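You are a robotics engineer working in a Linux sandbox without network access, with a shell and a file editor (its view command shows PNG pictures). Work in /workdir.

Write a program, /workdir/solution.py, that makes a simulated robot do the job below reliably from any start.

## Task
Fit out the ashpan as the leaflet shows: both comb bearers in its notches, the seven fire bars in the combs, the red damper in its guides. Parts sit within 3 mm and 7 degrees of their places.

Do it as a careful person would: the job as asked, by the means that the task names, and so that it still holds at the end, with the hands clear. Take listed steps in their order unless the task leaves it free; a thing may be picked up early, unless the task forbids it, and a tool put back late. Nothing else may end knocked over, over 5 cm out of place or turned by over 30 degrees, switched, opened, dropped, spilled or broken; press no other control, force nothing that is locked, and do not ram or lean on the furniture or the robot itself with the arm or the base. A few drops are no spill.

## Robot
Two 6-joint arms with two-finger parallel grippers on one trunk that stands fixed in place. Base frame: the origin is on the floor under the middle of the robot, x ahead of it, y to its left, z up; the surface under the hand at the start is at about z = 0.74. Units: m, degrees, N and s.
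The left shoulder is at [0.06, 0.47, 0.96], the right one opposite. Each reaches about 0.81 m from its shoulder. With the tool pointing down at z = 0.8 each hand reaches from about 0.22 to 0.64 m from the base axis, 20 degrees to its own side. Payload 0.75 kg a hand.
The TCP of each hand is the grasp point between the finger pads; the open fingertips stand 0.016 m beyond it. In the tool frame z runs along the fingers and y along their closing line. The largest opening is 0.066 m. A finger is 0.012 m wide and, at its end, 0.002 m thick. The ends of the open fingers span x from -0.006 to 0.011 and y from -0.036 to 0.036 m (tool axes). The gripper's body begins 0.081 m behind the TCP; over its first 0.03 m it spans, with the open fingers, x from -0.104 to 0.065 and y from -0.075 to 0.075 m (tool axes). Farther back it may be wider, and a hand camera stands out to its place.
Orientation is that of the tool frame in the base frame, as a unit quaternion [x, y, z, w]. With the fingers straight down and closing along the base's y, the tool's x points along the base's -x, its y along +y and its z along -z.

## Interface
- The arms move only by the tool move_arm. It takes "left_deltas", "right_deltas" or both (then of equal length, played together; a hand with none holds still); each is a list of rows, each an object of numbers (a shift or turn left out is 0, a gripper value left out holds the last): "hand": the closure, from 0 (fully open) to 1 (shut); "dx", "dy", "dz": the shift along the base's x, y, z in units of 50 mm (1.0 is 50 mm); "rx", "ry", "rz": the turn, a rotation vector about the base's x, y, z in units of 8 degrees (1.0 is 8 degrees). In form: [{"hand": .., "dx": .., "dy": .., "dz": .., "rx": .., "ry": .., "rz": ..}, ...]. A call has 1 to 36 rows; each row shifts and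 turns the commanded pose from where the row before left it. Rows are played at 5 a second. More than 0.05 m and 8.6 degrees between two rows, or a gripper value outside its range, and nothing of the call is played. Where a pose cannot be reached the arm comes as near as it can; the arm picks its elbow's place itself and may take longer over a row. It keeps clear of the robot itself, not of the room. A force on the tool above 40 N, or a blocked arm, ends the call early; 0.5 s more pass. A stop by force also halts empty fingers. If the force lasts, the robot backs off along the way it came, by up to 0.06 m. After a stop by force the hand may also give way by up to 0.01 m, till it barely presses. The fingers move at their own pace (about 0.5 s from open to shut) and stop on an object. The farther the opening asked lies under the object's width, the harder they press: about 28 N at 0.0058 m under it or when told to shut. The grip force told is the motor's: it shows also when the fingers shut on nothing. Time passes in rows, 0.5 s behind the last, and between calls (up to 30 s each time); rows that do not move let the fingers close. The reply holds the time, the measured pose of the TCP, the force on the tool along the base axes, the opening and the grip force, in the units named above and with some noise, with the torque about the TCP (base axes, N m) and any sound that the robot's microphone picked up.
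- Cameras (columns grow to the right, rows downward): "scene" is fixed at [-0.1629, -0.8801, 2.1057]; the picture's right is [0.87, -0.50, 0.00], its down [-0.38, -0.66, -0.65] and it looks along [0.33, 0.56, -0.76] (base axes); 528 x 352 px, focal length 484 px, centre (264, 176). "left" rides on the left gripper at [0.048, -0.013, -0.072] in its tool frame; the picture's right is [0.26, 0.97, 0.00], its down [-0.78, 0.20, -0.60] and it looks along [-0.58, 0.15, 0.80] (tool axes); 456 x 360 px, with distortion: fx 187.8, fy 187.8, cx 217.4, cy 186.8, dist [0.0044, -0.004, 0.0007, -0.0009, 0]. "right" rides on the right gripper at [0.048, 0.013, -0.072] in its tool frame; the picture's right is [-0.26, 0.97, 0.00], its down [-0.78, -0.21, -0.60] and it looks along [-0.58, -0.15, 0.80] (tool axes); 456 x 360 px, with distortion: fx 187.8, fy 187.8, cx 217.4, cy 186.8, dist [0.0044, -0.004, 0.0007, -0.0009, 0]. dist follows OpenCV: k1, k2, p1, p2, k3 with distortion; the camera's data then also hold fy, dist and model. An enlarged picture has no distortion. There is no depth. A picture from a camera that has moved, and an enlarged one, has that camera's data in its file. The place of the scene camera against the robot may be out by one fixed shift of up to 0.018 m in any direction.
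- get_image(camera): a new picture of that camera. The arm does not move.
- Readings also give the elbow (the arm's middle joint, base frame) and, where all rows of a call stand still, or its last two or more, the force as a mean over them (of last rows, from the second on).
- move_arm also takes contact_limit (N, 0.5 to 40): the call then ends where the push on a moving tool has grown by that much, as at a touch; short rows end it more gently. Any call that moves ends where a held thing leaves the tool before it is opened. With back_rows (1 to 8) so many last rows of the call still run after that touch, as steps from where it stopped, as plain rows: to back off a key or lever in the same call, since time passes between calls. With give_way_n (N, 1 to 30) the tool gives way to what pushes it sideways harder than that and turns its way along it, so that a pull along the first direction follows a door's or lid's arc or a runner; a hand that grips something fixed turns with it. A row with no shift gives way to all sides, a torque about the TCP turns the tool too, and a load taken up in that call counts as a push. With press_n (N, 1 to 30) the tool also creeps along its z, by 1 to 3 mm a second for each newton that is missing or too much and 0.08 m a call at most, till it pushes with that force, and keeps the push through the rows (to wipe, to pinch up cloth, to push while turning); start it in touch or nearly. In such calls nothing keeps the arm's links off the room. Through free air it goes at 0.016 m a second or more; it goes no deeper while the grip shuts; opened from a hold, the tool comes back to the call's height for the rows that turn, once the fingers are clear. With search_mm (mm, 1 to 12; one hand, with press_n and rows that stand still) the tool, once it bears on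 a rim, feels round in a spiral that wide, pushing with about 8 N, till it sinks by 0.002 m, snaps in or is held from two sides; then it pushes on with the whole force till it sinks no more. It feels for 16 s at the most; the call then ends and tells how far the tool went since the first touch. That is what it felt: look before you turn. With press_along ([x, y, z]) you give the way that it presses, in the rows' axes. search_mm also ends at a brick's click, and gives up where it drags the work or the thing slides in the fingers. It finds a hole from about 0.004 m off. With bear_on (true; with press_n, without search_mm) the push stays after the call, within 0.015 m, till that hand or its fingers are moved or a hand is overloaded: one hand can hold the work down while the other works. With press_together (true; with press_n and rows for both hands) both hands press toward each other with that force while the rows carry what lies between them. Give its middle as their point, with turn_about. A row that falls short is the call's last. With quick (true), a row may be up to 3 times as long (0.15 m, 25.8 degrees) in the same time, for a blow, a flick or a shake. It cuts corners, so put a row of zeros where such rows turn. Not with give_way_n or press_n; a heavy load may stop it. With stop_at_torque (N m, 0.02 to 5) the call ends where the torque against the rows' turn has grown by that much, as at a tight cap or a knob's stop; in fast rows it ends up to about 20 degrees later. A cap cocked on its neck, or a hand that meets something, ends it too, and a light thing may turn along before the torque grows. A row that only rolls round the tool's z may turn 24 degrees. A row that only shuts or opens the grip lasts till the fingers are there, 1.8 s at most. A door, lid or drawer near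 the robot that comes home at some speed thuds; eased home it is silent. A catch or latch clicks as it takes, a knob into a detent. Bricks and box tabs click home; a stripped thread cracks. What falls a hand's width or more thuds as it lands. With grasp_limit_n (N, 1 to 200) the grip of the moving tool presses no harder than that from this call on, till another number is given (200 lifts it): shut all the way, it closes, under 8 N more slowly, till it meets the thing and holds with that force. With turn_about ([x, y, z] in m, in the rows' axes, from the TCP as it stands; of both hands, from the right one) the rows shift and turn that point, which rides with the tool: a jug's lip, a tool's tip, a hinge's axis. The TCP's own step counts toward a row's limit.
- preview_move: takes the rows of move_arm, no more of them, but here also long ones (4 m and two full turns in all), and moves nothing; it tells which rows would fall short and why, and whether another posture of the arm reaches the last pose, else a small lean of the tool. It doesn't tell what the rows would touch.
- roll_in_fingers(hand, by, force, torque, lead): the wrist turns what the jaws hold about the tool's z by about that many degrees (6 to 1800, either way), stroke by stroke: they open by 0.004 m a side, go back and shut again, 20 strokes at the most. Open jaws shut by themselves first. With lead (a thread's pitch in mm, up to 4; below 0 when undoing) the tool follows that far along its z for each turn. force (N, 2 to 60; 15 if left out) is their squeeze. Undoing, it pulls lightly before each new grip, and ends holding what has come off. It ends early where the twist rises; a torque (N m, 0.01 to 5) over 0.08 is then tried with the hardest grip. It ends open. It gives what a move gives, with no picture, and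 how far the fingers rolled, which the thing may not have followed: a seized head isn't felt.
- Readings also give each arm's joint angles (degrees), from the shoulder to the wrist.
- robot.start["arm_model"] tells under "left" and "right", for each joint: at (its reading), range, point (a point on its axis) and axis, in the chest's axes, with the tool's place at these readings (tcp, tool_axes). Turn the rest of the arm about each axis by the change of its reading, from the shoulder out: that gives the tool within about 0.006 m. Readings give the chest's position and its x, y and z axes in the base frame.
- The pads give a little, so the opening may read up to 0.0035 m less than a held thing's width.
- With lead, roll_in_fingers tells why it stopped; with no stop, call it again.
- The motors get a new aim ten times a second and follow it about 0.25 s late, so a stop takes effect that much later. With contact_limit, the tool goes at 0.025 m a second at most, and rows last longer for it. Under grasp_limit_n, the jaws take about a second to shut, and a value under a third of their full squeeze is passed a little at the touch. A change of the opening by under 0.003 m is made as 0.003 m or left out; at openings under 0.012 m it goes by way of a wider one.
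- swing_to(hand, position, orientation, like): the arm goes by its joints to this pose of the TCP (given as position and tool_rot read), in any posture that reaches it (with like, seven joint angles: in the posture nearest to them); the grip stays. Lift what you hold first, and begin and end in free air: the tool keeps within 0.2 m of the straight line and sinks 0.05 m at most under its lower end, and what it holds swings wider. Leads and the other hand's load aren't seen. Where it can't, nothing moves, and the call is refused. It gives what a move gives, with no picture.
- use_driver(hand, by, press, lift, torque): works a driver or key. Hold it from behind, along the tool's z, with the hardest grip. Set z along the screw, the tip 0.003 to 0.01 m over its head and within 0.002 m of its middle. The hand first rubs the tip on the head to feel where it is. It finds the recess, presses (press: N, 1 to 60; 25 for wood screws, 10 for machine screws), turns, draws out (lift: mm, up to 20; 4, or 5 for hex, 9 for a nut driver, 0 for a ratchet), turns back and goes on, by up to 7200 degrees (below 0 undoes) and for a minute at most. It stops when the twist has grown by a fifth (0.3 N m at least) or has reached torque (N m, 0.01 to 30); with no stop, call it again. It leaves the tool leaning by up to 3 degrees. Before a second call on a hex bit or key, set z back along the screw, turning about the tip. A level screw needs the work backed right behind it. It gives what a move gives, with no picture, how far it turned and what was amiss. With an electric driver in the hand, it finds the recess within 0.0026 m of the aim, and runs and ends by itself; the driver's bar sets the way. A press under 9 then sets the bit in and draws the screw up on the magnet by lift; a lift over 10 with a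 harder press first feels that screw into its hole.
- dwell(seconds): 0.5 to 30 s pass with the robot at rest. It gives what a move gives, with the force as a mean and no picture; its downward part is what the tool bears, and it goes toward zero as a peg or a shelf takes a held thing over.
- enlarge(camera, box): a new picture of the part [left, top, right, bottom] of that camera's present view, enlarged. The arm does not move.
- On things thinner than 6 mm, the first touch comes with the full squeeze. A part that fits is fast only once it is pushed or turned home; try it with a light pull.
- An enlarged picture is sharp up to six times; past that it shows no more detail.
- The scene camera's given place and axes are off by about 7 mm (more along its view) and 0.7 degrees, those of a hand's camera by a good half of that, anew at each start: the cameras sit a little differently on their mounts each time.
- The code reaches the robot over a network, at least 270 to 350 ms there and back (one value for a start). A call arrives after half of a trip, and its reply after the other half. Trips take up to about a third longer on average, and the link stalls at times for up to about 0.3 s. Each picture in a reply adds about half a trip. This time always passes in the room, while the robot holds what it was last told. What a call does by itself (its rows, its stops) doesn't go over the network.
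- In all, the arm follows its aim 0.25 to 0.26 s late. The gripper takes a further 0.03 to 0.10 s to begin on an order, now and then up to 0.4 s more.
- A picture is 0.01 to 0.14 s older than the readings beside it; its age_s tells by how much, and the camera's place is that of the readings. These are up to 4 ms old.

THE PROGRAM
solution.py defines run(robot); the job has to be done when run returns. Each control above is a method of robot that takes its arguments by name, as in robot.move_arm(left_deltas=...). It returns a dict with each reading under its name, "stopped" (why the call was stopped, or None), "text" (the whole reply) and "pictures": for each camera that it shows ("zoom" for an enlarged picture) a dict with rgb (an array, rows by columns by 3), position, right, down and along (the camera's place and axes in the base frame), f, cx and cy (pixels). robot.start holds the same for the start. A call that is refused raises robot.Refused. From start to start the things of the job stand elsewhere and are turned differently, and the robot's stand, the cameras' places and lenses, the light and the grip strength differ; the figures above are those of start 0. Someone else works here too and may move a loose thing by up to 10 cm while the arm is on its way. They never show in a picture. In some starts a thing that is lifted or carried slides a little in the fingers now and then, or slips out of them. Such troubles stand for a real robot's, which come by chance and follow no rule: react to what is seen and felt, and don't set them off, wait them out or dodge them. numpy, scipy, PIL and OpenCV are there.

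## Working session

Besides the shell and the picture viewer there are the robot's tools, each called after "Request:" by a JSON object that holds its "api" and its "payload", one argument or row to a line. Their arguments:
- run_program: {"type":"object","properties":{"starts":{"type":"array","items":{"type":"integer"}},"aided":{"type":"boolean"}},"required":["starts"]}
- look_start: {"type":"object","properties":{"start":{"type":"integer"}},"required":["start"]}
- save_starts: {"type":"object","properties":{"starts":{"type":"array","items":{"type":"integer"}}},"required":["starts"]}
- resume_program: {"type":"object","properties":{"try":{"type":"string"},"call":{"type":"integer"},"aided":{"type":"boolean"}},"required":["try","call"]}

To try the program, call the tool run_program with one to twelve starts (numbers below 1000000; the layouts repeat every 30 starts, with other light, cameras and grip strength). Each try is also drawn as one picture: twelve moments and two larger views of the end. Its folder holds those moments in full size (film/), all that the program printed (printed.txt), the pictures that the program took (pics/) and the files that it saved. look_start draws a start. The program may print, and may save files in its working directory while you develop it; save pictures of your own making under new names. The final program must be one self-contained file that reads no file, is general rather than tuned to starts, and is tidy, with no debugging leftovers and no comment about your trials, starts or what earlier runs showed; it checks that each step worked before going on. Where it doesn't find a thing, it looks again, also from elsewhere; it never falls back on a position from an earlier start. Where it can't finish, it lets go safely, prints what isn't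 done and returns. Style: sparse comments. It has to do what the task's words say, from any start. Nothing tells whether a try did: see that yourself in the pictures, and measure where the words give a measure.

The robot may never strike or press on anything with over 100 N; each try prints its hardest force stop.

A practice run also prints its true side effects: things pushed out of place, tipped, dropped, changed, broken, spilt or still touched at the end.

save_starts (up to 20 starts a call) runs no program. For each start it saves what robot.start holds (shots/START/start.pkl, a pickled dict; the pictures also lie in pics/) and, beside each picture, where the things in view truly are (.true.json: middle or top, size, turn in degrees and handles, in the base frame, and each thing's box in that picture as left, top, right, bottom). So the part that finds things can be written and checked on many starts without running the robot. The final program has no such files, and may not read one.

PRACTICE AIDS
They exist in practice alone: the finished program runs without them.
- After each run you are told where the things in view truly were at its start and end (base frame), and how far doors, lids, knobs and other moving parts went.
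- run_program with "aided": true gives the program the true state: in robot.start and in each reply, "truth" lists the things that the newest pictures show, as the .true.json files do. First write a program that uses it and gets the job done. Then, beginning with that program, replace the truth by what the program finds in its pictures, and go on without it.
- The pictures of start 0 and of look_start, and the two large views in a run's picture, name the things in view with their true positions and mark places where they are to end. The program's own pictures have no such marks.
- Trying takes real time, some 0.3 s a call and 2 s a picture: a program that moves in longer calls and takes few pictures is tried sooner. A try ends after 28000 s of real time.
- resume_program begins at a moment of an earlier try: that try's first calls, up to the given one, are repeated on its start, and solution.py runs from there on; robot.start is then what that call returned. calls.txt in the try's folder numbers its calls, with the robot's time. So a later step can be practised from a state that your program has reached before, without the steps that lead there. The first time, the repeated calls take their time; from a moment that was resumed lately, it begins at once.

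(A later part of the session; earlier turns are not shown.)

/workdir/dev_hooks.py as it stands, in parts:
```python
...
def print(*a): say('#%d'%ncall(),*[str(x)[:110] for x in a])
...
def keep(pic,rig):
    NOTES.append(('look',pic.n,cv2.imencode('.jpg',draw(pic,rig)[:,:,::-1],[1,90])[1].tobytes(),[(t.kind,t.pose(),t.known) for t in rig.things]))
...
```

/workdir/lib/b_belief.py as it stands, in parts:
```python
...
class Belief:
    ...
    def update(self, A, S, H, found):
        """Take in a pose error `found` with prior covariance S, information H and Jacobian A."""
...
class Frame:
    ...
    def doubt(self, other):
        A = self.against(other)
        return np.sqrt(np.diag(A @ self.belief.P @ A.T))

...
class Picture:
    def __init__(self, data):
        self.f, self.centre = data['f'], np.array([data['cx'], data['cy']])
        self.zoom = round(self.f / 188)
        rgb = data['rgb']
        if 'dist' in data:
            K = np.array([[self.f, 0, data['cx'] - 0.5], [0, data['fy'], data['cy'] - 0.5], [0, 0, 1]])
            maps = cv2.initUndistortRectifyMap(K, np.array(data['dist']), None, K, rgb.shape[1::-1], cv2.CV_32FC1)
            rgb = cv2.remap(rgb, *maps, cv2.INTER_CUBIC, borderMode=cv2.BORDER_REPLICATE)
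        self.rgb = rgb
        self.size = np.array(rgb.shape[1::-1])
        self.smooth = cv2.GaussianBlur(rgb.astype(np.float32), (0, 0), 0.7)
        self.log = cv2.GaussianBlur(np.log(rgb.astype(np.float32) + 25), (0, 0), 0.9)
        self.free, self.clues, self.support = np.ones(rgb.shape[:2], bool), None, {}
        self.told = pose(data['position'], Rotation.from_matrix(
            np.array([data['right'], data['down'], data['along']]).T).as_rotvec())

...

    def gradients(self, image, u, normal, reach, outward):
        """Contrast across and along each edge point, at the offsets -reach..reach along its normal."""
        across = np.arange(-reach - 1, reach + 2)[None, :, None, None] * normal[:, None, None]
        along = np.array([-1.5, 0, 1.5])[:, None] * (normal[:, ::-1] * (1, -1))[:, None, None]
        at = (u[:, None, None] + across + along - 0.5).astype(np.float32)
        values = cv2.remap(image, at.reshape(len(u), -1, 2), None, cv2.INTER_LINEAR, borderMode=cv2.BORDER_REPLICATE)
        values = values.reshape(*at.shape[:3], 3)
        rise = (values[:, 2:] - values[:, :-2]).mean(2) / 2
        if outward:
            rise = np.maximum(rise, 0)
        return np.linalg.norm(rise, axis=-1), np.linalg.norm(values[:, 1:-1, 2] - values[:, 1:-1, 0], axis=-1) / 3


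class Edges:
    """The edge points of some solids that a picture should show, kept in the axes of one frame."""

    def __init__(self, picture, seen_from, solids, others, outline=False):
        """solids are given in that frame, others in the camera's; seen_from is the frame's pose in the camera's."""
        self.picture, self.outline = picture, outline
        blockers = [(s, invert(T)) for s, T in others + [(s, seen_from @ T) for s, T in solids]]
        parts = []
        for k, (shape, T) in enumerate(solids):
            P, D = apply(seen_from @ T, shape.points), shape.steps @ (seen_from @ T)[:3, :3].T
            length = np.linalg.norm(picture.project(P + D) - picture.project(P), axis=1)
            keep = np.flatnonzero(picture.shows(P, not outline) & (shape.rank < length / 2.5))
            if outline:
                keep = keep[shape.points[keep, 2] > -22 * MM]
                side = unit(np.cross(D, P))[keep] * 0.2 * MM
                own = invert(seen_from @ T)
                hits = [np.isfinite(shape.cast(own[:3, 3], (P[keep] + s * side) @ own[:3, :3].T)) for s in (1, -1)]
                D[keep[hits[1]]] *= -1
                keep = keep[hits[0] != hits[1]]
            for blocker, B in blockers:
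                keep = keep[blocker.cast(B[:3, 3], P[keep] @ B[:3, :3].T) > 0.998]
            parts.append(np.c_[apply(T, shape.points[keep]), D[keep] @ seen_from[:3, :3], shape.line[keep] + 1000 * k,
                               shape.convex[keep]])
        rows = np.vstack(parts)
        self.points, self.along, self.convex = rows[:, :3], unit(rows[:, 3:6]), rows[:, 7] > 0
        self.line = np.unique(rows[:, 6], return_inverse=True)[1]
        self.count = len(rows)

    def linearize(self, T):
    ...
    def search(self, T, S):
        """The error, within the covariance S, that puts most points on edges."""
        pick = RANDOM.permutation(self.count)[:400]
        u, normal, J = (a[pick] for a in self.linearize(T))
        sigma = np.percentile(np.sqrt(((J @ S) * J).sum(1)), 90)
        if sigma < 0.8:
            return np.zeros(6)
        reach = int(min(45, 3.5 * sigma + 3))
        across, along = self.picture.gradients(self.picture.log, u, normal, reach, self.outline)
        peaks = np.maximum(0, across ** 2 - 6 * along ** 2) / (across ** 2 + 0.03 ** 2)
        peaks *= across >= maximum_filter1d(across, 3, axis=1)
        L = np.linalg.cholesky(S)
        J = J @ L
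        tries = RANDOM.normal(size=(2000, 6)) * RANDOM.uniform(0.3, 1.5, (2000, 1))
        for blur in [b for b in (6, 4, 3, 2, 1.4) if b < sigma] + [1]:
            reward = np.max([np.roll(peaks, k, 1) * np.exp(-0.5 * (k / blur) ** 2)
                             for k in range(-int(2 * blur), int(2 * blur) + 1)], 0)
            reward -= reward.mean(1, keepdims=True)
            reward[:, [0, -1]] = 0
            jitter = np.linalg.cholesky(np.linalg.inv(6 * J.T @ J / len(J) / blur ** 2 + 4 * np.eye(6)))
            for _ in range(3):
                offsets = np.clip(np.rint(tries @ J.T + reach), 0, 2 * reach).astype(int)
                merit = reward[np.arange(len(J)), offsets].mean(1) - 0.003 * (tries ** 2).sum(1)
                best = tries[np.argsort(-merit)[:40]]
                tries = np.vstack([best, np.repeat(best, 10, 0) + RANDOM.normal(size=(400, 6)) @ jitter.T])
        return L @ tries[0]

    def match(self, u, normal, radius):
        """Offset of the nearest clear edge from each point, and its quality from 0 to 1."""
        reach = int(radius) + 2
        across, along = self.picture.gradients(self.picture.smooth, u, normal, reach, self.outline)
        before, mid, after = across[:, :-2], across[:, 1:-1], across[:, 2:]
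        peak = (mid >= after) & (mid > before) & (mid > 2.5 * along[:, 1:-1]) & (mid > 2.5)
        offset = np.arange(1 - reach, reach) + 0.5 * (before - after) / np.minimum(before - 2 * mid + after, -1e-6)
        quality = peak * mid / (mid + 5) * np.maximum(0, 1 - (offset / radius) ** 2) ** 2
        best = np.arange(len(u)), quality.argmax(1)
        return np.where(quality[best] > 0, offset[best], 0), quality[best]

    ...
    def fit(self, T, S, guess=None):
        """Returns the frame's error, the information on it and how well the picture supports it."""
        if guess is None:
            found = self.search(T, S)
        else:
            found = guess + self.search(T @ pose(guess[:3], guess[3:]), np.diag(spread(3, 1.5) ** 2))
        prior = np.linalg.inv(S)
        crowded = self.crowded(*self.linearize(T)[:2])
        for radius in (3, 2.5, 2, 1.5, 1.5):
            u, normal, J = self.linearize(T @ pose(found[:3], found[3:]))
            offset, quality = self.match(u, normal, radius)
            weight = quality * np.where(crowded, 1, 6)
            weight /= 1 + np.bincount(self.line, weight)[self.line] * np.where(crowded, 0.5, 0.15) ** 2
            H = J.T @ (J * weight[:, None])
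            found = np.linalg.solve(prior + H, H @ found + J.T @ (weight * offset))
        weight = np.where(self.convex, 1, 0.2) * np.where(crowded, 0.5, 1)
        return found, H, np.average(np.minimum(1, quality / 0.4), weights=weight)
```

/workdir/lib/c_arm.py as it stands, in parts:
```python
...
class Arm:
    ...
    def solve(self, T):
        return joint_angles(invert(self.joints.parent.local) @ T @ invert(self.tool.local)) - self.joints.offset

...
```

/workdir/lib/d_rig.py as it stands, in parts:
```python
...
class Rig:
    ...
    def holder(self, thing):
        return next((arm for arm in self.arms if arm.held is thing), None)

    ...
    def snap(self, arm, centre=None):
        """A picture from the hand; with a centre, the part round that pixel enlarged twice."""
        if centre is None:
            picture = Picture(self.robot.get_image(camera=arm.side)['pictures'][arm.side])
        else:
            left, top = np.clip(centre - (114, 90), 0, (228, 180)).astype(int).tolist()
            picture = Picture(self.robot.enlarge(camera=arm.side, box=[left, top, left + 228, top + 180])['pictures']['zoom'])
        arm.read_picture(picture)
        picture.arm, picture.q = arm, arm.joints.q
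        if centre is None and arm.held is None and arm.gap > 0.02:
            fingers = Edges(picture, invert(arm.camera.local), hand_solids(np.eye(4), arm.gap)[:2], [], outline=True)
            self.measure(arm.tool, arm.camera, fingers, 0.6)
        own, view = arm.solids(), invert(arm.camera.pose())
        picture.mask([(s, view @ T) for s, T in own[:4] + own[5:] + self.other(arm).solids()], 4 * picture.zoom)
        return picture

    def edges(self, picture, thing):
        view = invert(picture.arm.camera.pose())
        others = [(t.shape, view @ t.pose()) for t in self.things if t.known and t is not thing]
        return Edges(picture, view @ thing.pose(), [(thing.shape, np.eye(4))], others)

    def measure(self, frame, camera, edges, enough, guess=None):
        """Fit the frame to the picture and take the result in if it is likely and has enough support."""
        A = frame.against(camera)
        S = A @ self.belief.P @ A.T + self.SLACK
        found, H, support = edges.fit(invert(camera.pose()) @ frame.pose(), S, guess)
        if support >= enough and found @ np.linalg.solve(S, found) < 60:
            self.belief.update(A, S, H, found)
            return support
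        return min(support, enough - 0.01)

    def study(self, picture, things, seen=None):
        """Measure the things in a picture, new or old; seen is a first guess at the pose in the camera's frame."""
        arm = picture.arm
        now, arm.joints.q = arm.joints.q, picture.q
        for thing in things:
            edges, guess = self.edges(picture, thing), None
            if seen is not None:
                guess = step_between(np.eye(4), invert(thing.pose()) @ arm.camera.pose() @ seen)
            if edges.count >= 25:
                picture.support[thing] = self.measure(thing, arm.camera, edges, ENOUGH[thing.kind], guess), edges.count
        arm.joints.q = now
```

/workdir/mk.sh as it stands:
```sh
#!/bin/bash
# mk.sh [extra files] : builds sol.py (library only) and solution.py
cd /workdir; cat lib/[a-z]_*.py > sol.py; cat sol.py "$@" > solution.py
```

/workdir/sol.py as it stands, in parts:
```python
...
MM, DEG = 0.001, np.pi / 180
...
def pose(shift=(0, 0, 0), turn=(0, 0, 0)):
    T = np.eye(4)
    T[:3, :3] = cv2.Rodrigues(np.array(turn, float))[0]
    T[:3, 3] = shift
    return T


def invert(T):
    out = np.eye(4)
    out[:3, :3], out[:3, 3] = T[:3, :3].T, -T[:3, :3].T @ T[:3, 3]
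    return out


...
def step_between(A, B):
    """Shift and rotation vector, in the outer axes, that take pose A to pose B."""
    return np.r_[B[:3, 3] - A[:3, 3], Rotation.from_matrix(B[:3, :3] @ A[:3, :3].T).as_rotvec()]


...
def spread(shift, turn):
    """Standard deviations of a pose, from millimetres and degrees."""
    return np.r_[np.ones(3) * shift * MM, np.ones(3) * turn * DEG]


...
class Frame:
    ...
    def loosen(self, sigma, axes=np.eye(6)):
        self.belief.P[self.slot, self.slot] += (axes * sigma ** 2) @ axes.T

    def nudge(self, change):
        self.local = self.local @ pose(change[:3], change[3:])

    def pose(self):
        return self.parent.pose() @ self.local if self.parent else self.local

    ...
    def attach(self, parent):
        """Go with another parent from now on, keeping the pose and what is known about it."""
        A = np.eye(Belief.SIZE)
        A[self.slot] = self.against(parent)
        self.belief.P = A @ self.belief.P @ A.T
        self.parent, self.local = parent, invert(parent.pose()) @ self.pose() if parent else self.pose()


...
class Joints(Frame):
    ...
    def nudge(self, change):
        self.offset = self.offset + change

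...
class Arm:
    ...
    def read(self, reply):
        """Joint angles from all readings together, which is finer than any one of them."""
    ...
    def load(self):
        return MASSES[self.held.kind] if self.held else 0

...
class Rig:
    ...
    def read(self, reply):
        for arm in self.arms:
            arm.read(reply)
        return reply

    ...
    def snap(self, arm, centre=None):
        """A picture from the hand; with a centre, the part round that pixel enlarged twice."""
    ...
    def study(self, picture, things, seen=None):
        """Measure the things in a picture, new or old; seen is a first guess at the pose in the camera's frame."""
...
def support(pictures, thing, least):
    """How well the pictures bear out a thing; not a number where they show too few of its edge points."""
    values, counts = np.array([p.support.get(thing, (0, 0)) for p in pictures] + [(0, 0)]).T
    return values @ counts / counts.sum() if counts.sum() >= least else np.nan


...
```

```bash
cd /workdir && cat > t_put.py <<'E'
# passive replay of the logged puts with the present estimator
from sol import *
import sol,pickle,sys,time
np.set_printoptions(precision=1,suppress=True,linewidth=200)
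def decode(r):
    r=dict(r); r['pictures']={c:{**p,'rgb':cv2.imdecode(np.frombuffer(p['rgb'],np.uint8),1)} for c,p in r['pictures'].items()}; return r
class R:
    def get_image(s,**k): return decode(s.cur)
    enlarge=get_image
def seat_err(p,seat): return min((step_between(np.eye(4),invert(seat.pan.pose()@l@pose(p.shape.middle))@p.pose()@pose(p.shape.middle))/spread(1,1) for l in seat.locals),key=lambda v:np.abs(v[3:]).sum())
def one(log,i0,blob,verbose,slide=None,keep=None):
    rig,arm,seat,local=pickle.loads(blob); rig.robot=R(); part=arm.held; pan=seat.pan
    if slide is not None: part.nudge(slide*spread(1,1))
    fresh=True; offs=[]; first=True; last=None; released=False; seen=0
    for i in range(i0+1,len(log)):
        name,k,r=log[i]
        if isinstance(r,tuple): continue
        if name in('move_arm','swing_to'):
            if released and seen: break
            if r.get('stopped'): break
            rows=k.get(arm.side+'_deltas',[{}])
            if 'hand' in rows[0] and not released:
                last=seat_err(part,seat); arm.held=None; part.attach(pan); released=True
            q=[a.joints.q for a in rig.arms]; rig.read(r)
            for a,q0 in zip(rig.arms,q): a.joints.loosen(np.full(6,0.04*DEG*np.sqrt(np.abs(a.joints.q-q0).max())))
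            fresh=True
        else:
            a=rig.arms[k['camera']=='right']
            if fresh:
                if released: part.loosen(spread(1.5,(3,1,1)))
                else: part.loosen(spread((1.5,0.1,1.5),(0.5,1.5,0.2)))
                if first: pan.loosen(spread((1,1,0),(0,0,0.5)))
            fresh=first=False; seen+=released
            rig.robot.cur=r; pic=rig.snap(a,None if name=='get_image' else np.zeros(2))
            rig.study(pic,[t for t in rig.things if t.known])
            off=step_between(invert(arm.grip.local),part.local)/spread(1,1)
            if keep: keep(i,pic,rig)
            if verbose: print('   #%d'%i,a.side[0]+'z'*(pic.zoom-1),'%.2f/%d'%pic.support.get(part,(0,0)),'pan %.2f'%pic.support.get(pan,(0,0))[0],'off',off if not released else '','seat',seat_err(part,seat))
            if not released: offs.append(off)
    return seat.name,np.array(offs),last,seat_err(part,seat) if released else None
if __name__=='__main__':
    runs=sys.argv[1].split(','); only=eval(sys.argv[2]) if len(sys.argv)>2 else None
    for run in runs:
        log,states=pickle.load(open(f'st/020_start{run}.pkl','rb'))
        for i0,blob in states:
            if only and i0 not in only: continue
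            name,offs,last,end=one(log,i0,blob,only is not None)
            print(run,i0,name[-8:],'range',np.ptp(offs[2:],axis=0) if len(offs)>2 else '','held',last,'end',end,flush=True)
        del log
E
./mk.sh; time python t_put.py 9,10,12,13,4
```

```text
9 86 bearer 1 range [0.8 0.1 1.2 1.2 0.7 0.6] held [-0.4  0.4  1.2  0.2 -0.3  0.3] end [-0.5  0.   0.6 -2.   0.2  0.1]
9 120 bearer 2 range [0.4 0.2 0.3 1.2 0.2 0.8] held [-0.4  0.5  1.  -0.7 -0.  -0.1] end [-0.6  0.2  0.7  2.3 -0.  -0. ]
9 149 re bar 1 range [0.7 0.1 0.5 0.5 0.2 0.2] held [-1.6  0.4  1.5  0.3  0.3  0.1] end [-0.9  0.1  0.  -2.   0.   0.2]
9 178 re bar 2 range [0.5 0.1 0.5 0.4 0.2 0.2] held [-0.4 -0.   1.1 -0.2 -0.1 -0.1] end [-0.6  0.   0.1  1.8  0.  -0. ]
9 207 re bar 3 range [0.7 0.1 0.3 0.4 0.1 0.2] held [-0.9  0.4  2.6  0.2  0.4 -0.1] end [-0.8  0.4  0.3 -2.1  0.   0.2]
9 240 re bar 4 range [0.7 0.1 0.5 0.9 0.4 0.3] held [-1.   0.   2.2  0.2  0.2  0.1] end [-1.1  0.2  0.1 -2.1 -0.   0.2]
9 269 re bar 5 range [0.6 0.  0.3 0.4 0.1 0.1] held [ 0.2  0.   0.9  0.1 -0.1  0.2] end [-0.1 -0.   0.1 -2.4 -0.   0.3]
9 298 re bar 6 range [4.8 0.2 5.  1.4 2.7 0.5] held [ 0.2  0.1  0.9 -1.   0.1  0. ] end [ 0.2 -1.3  0.8 -6.5  0.   0.1]
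10 87 bearer 1 range [0.2 0.1 0.3 1.4 0.1 0.1] held [ 0.7  0.7  1.4  0.4 -0.1  0.1] end [0.8 0.6 0.7 1.6 0.  0.1]
10 128 bearer 2 range [0.4 0.4 0.3 1.5 1.  1.6] held [-1.5  0.1  2.2 -0.2  0.   0.3] end [-0.9 -0.   0.6 -2.2  0.   0.1]
10 158 re bar 1 range [0. 0. 0. 0. 0. 0.] held [ 0.2  0.3  2.5 -0.1 -0.1 -0. ] end [ 1.  -0.5  1.2 -1.3 -0.1 -0.4]
10 177 re bar 2 range [0. 0. 0. 0. 0. 0.] held [-0.3  0.4  0.7 -0.   0.2 -0.1] end [ 0.1 -0.3  1.  -0.4 -0.3 -0.4]
10 198 re bar 3 range [1.7 0.2 1.  2.1 2.2 0.5] held [-0.4 -0.1  0.9  1.4  0.8 -0.1] end [-0.7  0.7  0.6  1.2  0.4 -0.4]
10 269 re bar 4 range [2.6 0.2 1.1 0.8 0.3 0.5] held [ 1.2  0.4  2.2  0.2 -0.  -0.1] end [3.  0.3 0.6 2.3 0.6 0. ]
12 86 bearer 1 range [1.2 0.1 0.9 2.  1.  0.8] held [-0.3 -0.1  1.1  0.9 -0.5 -0. ] end [ 0.1 -0.6  0.9 -1.  -0.1  0.1]
12 115 bearer 2 range [0.5 0.1 0.4 2.1 0.1 0.5] held [-0.8  0.7  2.5  0.5  0.   0. ] end [-0.8  0.9  0.6  2.3 -0.1  0. ]
12 144 re bar 1 range [0.3 0.1 0.1 0.4 0.2 0.2] held [ 0.8  0.   1.8 -0.2 -0.1 -0.1] end [ 0.4  0.6 -0.2  1.8 -0.1  0.1]
12 196 re bar 2 range [0.7 0.1 0.6 0.5 0.8 0.3] held [ 0.6 -0.8  1.1  0.1 -0.  -0.2] end [ 0.5 -1.2 -0.2 -1.6  0.   0.4]
12 225 re bar 3 range [0.4 0.1 0.4 0.4 0.9 0.3] held [ 0.6 -0.1  2.9  0.1  0.1 -0.1] end [ 0.9  0.3 -0.1  1.7 -0.   0.1]
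12 258 re bar 4 range [0.2 0.2 0.8 0.2 0.1 0.2] held [-1.1 -0.5  1.3 -0.1  0.3 -0.1] end [-1.  -0.7 -0.1 -2.   0.   0.2]
12 287 re bar 5 range [0.5 0.3 0.3 0.6 0.3 0.2] held [ 0.4  0.4  2.  -0.2 -0.  -0.1] end [ 0.3  0.5  0.1  1.9 -0.   0. ]
12 318 re bar 6 range [1.3 0.5 1.9 4.7 3.3 1. ] held [ 1.1 -0.4  2.5 -0.9 -0.6  0.3] end [ 1.  -0.8  0.4 -4.2  0.  -0. ]
13 86 bearer 1 range [0.4 0.1 0.4 1.8 0.4 0.5] held [ 0.7  0.1  0.6 -0.3 -0.1 -0.2] end [ 0.5 -0.1  0.5 -3.3 -0.2 -0.2]
13 117 bearer 2 range [0.8 0.2 0.6 1.4 0.6 1. ] held [-0.3 -0.6  1.3 -0.2  0.2 -0.1] end [-0.3 -0.7  0.6 -3.3 -0.2  0. ]
13 154 re bar 1 range [5.5 0.2 1.4 1.1 1.1 0.4] held [ 2.8 -0.2  1.3  0.  -0.4 -0.2] end [ 3.2  4.3  1.7 -3.   1.  -1.9]
4 86 bearer 1 range [0.4 0.2 0.6 0.8 0.2 0.3] held [ 0.4 -0.1  2.  -0.1  0.  -0.2] end [ 0.3 -0.2  0.5 -1.5 -0.  -0.2]
4 119 bearer 2 range [0.3 0.2 0.6 1.  0.2 0.3] held [ 0.3  0.3  1.1  0.1 -0.4 -0.2] end [ 0.3  0.3  0.7  1.5 -0.1 -0.2]
4 148 re bar 1 range [1.7 0.1 0.6 1.7 0.2 0.8] held [ 1.7 -0.1  0.2 -0.5 -0.1 -0.2] end [ 2.4  0.2  0.3 -1.7  0.2 -0.3]
4 186 re bar 2 range [5.7 0.3 3.2 1.1 0.4 0.3] held [ 3.2  0.2 -4.4  0.8 -0.2  0.2] end [ 3.6  1.3 -5.   1.2 -0.   0.1]
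4 266 re bar 3 range [4.5 0.4 4.2 3.1 0.2 1.7] held [-0.9  0.7 -2.7  3.4 -0.6 -0.1] end [-2.6 -2.5 -4.5 -4.1  0.1  0. ]
4 298 re bar 4 range [5.1 1.1 5.5 2.1 3.5 1.6] held [-1.  -0.9 -2.6  0.9 -1.   0. ] end [-2.3 -2.7 -4.6 -4.9  0.   0.1]
real	0m33.378s
user	0m58.657s
sys	0m0.394s
```

```bash
cd /workdir && python - <<'E'
import re
p='lib/b_belief.py'; s=open(p).read()
s=s.replace("self.free, self.clues, self.support = np.ones(rgb.shape[:2], bool), None, {}","self.free, self.clues, self.support, self.claims = np.ones(rgb.shape[:2], bool), None, {}, {}")
s=s.replace('''    def gradients(self, image, u, normal, reach, outward):''','''    def claimed(self, frame):
        """The pixels of the edges that belong to other things than this."""
        out = np.zeros(self.free.shape, np.uint8)
        for other, u in self.claims.items():
            if other is not frame:
                out[u[:, 1], u[:, 0]] = 1
        return cv2.dilate(out, np.ones((3, 3), np.uint8))

    def gradients(self, image, u, normal, reach, outward):''')
s=s.replace('''        self.count = len(rows)
''','''        self.count, self.claimed, self.matched = len(rows), None, None

    def unclaimed(self, u, normal, reach):
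        at = (u[:, None] + np.arange(-reach, reach + 1)[:, None] * normal[:, None] - 0.5).astype(np.float32)
        return cv2.remap(self.claimed, at, None, cv2.INTER_NEAREST) == 0
''')
s=s.replace('''        peaks *= across >= maximum_filter1d(across, 3, axis=1)
''','''        peaks *= (across >= maximum_filter1d(across, 3, axis=1)) * np.where(self.unclaimed(u, normal, reach), 1, NEUTRAL)
''')
s=s.replace("- 0.003 * (tries ** 2).sum(1)","- PENALTY * (tries ** 2).sum(1)")
s=s.replace('''& (mid > 2.5 * along[:, 1:-1]) & (mid > 2.5)
''','''& (mid > 2.5 * along[:, 1:-1]) & (mid > 2.5) & self.unclaimed(u, normal, reach - 1)
''')
s=s.replace('''        weight = np.where(self.convex, 1, 0.2) * np.where(crowded, 0.5, 1)
''','''        self.matched = np.clip(u + offset[:, None] * normal, 0, self.picture.size - 1)[quality > 0.2].astype(int)
        weight = np.where(self.convex, 1, 0.2) * np.where(crowded, 0.5, 1) * np.where(self.unclaimed(u, normal, 0)[:, 0], 1, 0.01)
''')
s=s.replace("class Edges:","import os\nNEUTRAL,PENALTY,JITTER=[float(os.environ.get(k,v)) for k,v in (('NEU',0.4),('PEN',0.01),('JIT',0.02))]\nclass Edges:")
open(p,'w').write(s)
p='lib/d_rig.py'; s=open(p).read()
s=s.replace('''        found, H, support = edges.fit(invert(camera.pose()) @ frame.pose(), S, guess)
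        if support >= enough and found @ np.linalg.solve(S, found) < 60:
            self.belief.update(A, S, H, found)
''','''        edges.claimed = edges.picture.claimed(frame)
        found, H, support = edges.fit(invert(camera.pose()) @ frame.pose(), S, guess)
        if support >= enough and found @ np.linalg.solve(S, found) < 60:
            self.belief.update(A, S, H, found)
            edges.picture.claims[frame] = edges.matched
''')
s=s.replace('''        for thing in things:
            edges, guess''','''        for thing in sorted(things, key=lambda t: t.doubt(self.things[0])[:3].sum() + (self.holder(t) is not None)):
            edges, guess''')
s=s.replace('''        picture.arm, picture.q = arm, arm.joints.q
''','''        arm.joints.loosen(np.full(6, JITTER * DEG))
        picture.arm, picture.q = arm, arm.joints.q
''')
open(p,'w').write(s)
E
./mk.sh; time python t_put.py 9,10,12,13,4
```

```text
9 86 bearer 1 range [0.6 0.1 1.3 1.2 0.8 0.5] held [-0.5  0.3  1.1  0.2 -0.3  0.3] end [-0.4  0.   0.6 -2.   0.1  0.1]
9 120 bearer 2 range [0.5 0.2 0.4 1.2 0.2 0.8] held [-0.3  0.6  0.8 -0.7 -0.  -0.1] end [-0.6  0.2  0.7  2.3 -0.  -0. ]
9 149 re bar 1 range [0.7 0.1 0.4 0.5 0.2 0.2] held [-1.7  0.2  1.6  0.3  0.3  0.1] end [-0.9  0.1 -0.  -2.   0.1  0.2]
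9 178 re bar 2 range [0.5 0.1 0.5 0.4 0.2 0.1] held [-0.6  0.   1.  -0.3 -0.1 -0.2] end [-0.5 -0.1  0.   1.8  0.   0. ]
9 207 re bar 3 range [2.3 0.2 0.5 2.3 3.3 1.6] held [-0.8  0.4  2.6  0.2  0.4 -0.1] end [-1.   0.5  0.1 -1.8 -0.   0.2]
9 240 re bar 4 range [0.7 0.1 0.5 0.8 0.4 0.3] held [-1.1  0.   2.2  0.2  0.2  0.1] end [-1.   0.3  0.1 -2.1 -0.   0.2]
9 269 re bar 5 range [0.5 0.  0.5 0.4 0.1 0.1] held [ 0.1 -0.   1.1  0.1 -0.1  0.2] end [-0.   0.   0.1 -2.4 -0.   0.3]
9 298 re bar 6 range [1.2 0.2 0.9 0.7 2.7 0.3] held [ 0.1  0.2  0.8 -0.4  0.1  0. ] end [-0.   0.1  0.  -0.3 -0.1  0.2]
10 87 bearer 1 range [0.2 0.1 0.6 1.4 0.1 0.1] held [ 0.7  0.6  1.6  0.4 -0.1  0.1] end [0.8 0.6 0.7 1.7 0.  0.1]
10 128 bearer 2 range [0.4 0.3 0.3 1.6 0.4 1.3] held [-1.7 -0.1  2.3 -0.8  0.2  0. ] end [-1.   0.2  0.8 -3.3  0.2 -0.4]
10 158 re bar 1 range [0. 0. 0. 0. 0. 0.] held [ 0.2  0.3  2.5 -0.1 -0.1 -0. ] end [ 1.1 -0.5  1.2 -1.2 -0.1 -0.4]
10 177 re bar 2 range [0. 0. 0. 0. 0. 0.] held [-0.3  0.3  0.7 -0.1  0.2 -0.1] end [ 0.2 -0.4  1.  -0.4 -0.3 -0.4]
10 198 re bar 3 range [0.8 0.1 1.2 0.9 1.8 0.3] held [-0.4 -0.4  0.8  0.1  0.4 -0.2] end [-0.7 -0.1  0.4 -1.1  0.1 -0.4]
10 269 re bar 4 range [0.9 0.2 0.8 0.8 0.2 0.4] held [ 1.3  0.4  2.3  0.2  0.  -0.1] end [ 1.1  0.3  0.5  2.3  0.1 -0.2]
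12 86 bearer 1 range [0.4 0.1 0.3 0.8 0.5 0.5] held [-0.3 -0.6  1.6 -0.5 -0.  -0. ] end [-0.  -0.6  0.7 -1.1 -0.1  0.1]
12 115 bearer 2 range [0.5 0.1 0.3 1.8 0.2 0.5] held [-0.8  0.7  2.4  0.4 -0.   0. ] end [-0.7  0.9  0.5  2.3 -0.   0. ]
12 144 re bar 1 range [0.3 0.  0.2 0.4 0.2 0.1] held [ 0.6 -0.   1.7 -0.3 -0.1 -0.1] end [ 0.3  0.7 -0.1  1.7 -0.1  0.1]
12 196 re bar 2 range [0.7 0.1 0.8 0.5 0.8 0.2] held [ 0.3 -0.9  1.2  0.1 -0.  -0.2] end [ 0.5 -1.1 -0.2 -1.5  0.1  0.4]
12 225 re bar 3 range [0.3 0.1 0.6 0.6 1.  0.3] held [ 0.8  0.1  2.8 -0.   0.1 -0.1] end [ 0.9  0.2  0.   1.6 -0.   0.1]
12 258 re bar 4 range [0.3 0.1 0.8 0.2 0.1 0.1] held [-1.  -0.4  1.5 -0.1  0.3 -0.1] end [-0.8 -0.7 -0.1 -2.   0.   0.1]
12 287 re bar 5 range [0.6 0.3 0.3 0.6 0.2 0.2] held [ 0.4  0.5  1.9 -0.2 -0.  -0.1] end [ 0.3  0.5  0.   1.9 -0.1  0. ]
12 318 re bar 6 range [1.2 0.5 2.  4.4 3.1 1. ] held [ 1.1 -0.4  2.4 -1.  -0.6  0.3] end [ 0.9 -0.2  0.2 -1.5 -0.1 -0. ]
13 86 bearer 1 range [0.4 0.1 0.6 1.7 0.4 0.5] held [ 0.7  0.2  0.6 -0.3 -0.1 -0.2] end [ 0.5 -0.1  0.5 -3.1 -0.2 -0.2]
13 117 bearer 2 range [0.7 0.2 0.9 1.5 0.7 1. ] held [-0.4 -0.6  1.2 -0.4  0.2 -0.1] end [-0.4 -0.6  0.7 -3.3 -0.2  0. ]
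13 154 re bar 1 range [1.4 0.2 0.8 1.1 1.2 0.4] held [-1.7 -0.2  1.3  0.1 -0.4 -0.2] end [-1.5 -0.1 -0.  -3.6  0.1 -0. ]
4 86 bearer 1 range [0.5 0.1 0.8 0.8 0.2 0.3] held [ 0.5  0.   2.2 -0.  -0.  -0.3] end [ 0.3 -0.2  0.6 -1.5 -0.  -0.2]
4 119 bearer 2 range [0.5 0.2 0.7 1.  0.2 0.3] held [ 0.5  0.2  1.   0.1 -0.4 -0.2] end [ 0.3  0.3  0.7  1.5 -0.1 -0.2]
4 148 re bar 1 range [0.5 0.1 0.8 1.  0.3 0.6] held [ 1.4 -0.4  0.1 -1.2 -0.2 -0.1] end [ 1.  -0.5  0.  -3.  -0.1 -0.1]
4 186 re bar 2 range [0.8 0.1 0.5 1.2 0.3 0.6] held [-0.3 -0.2  0.   0.7 -0.1  0.3] end [-0.9 -0.1  0.1 -2.1 -0.   0.1]
4 266 re bar 3 range [0.8 0.1 0.3 0.4 0.3 0.2] held [ 1.5  0.3  2.7  0.1 -0.5 -0.1] end [ 0.6 -0.5  0.1  2.   0.   0.1]
4 298 re bar 4 range [3.2 0.8 3.4 1.3 2.7 0.9] held [-0.1  0.   4.   0.6  0.1 -0. ] end [-0.6 -0.3  0.1  2.1  0.1  0.3]
real	0m34.500s
user	1m5.322s
sys	0m0.365s
```

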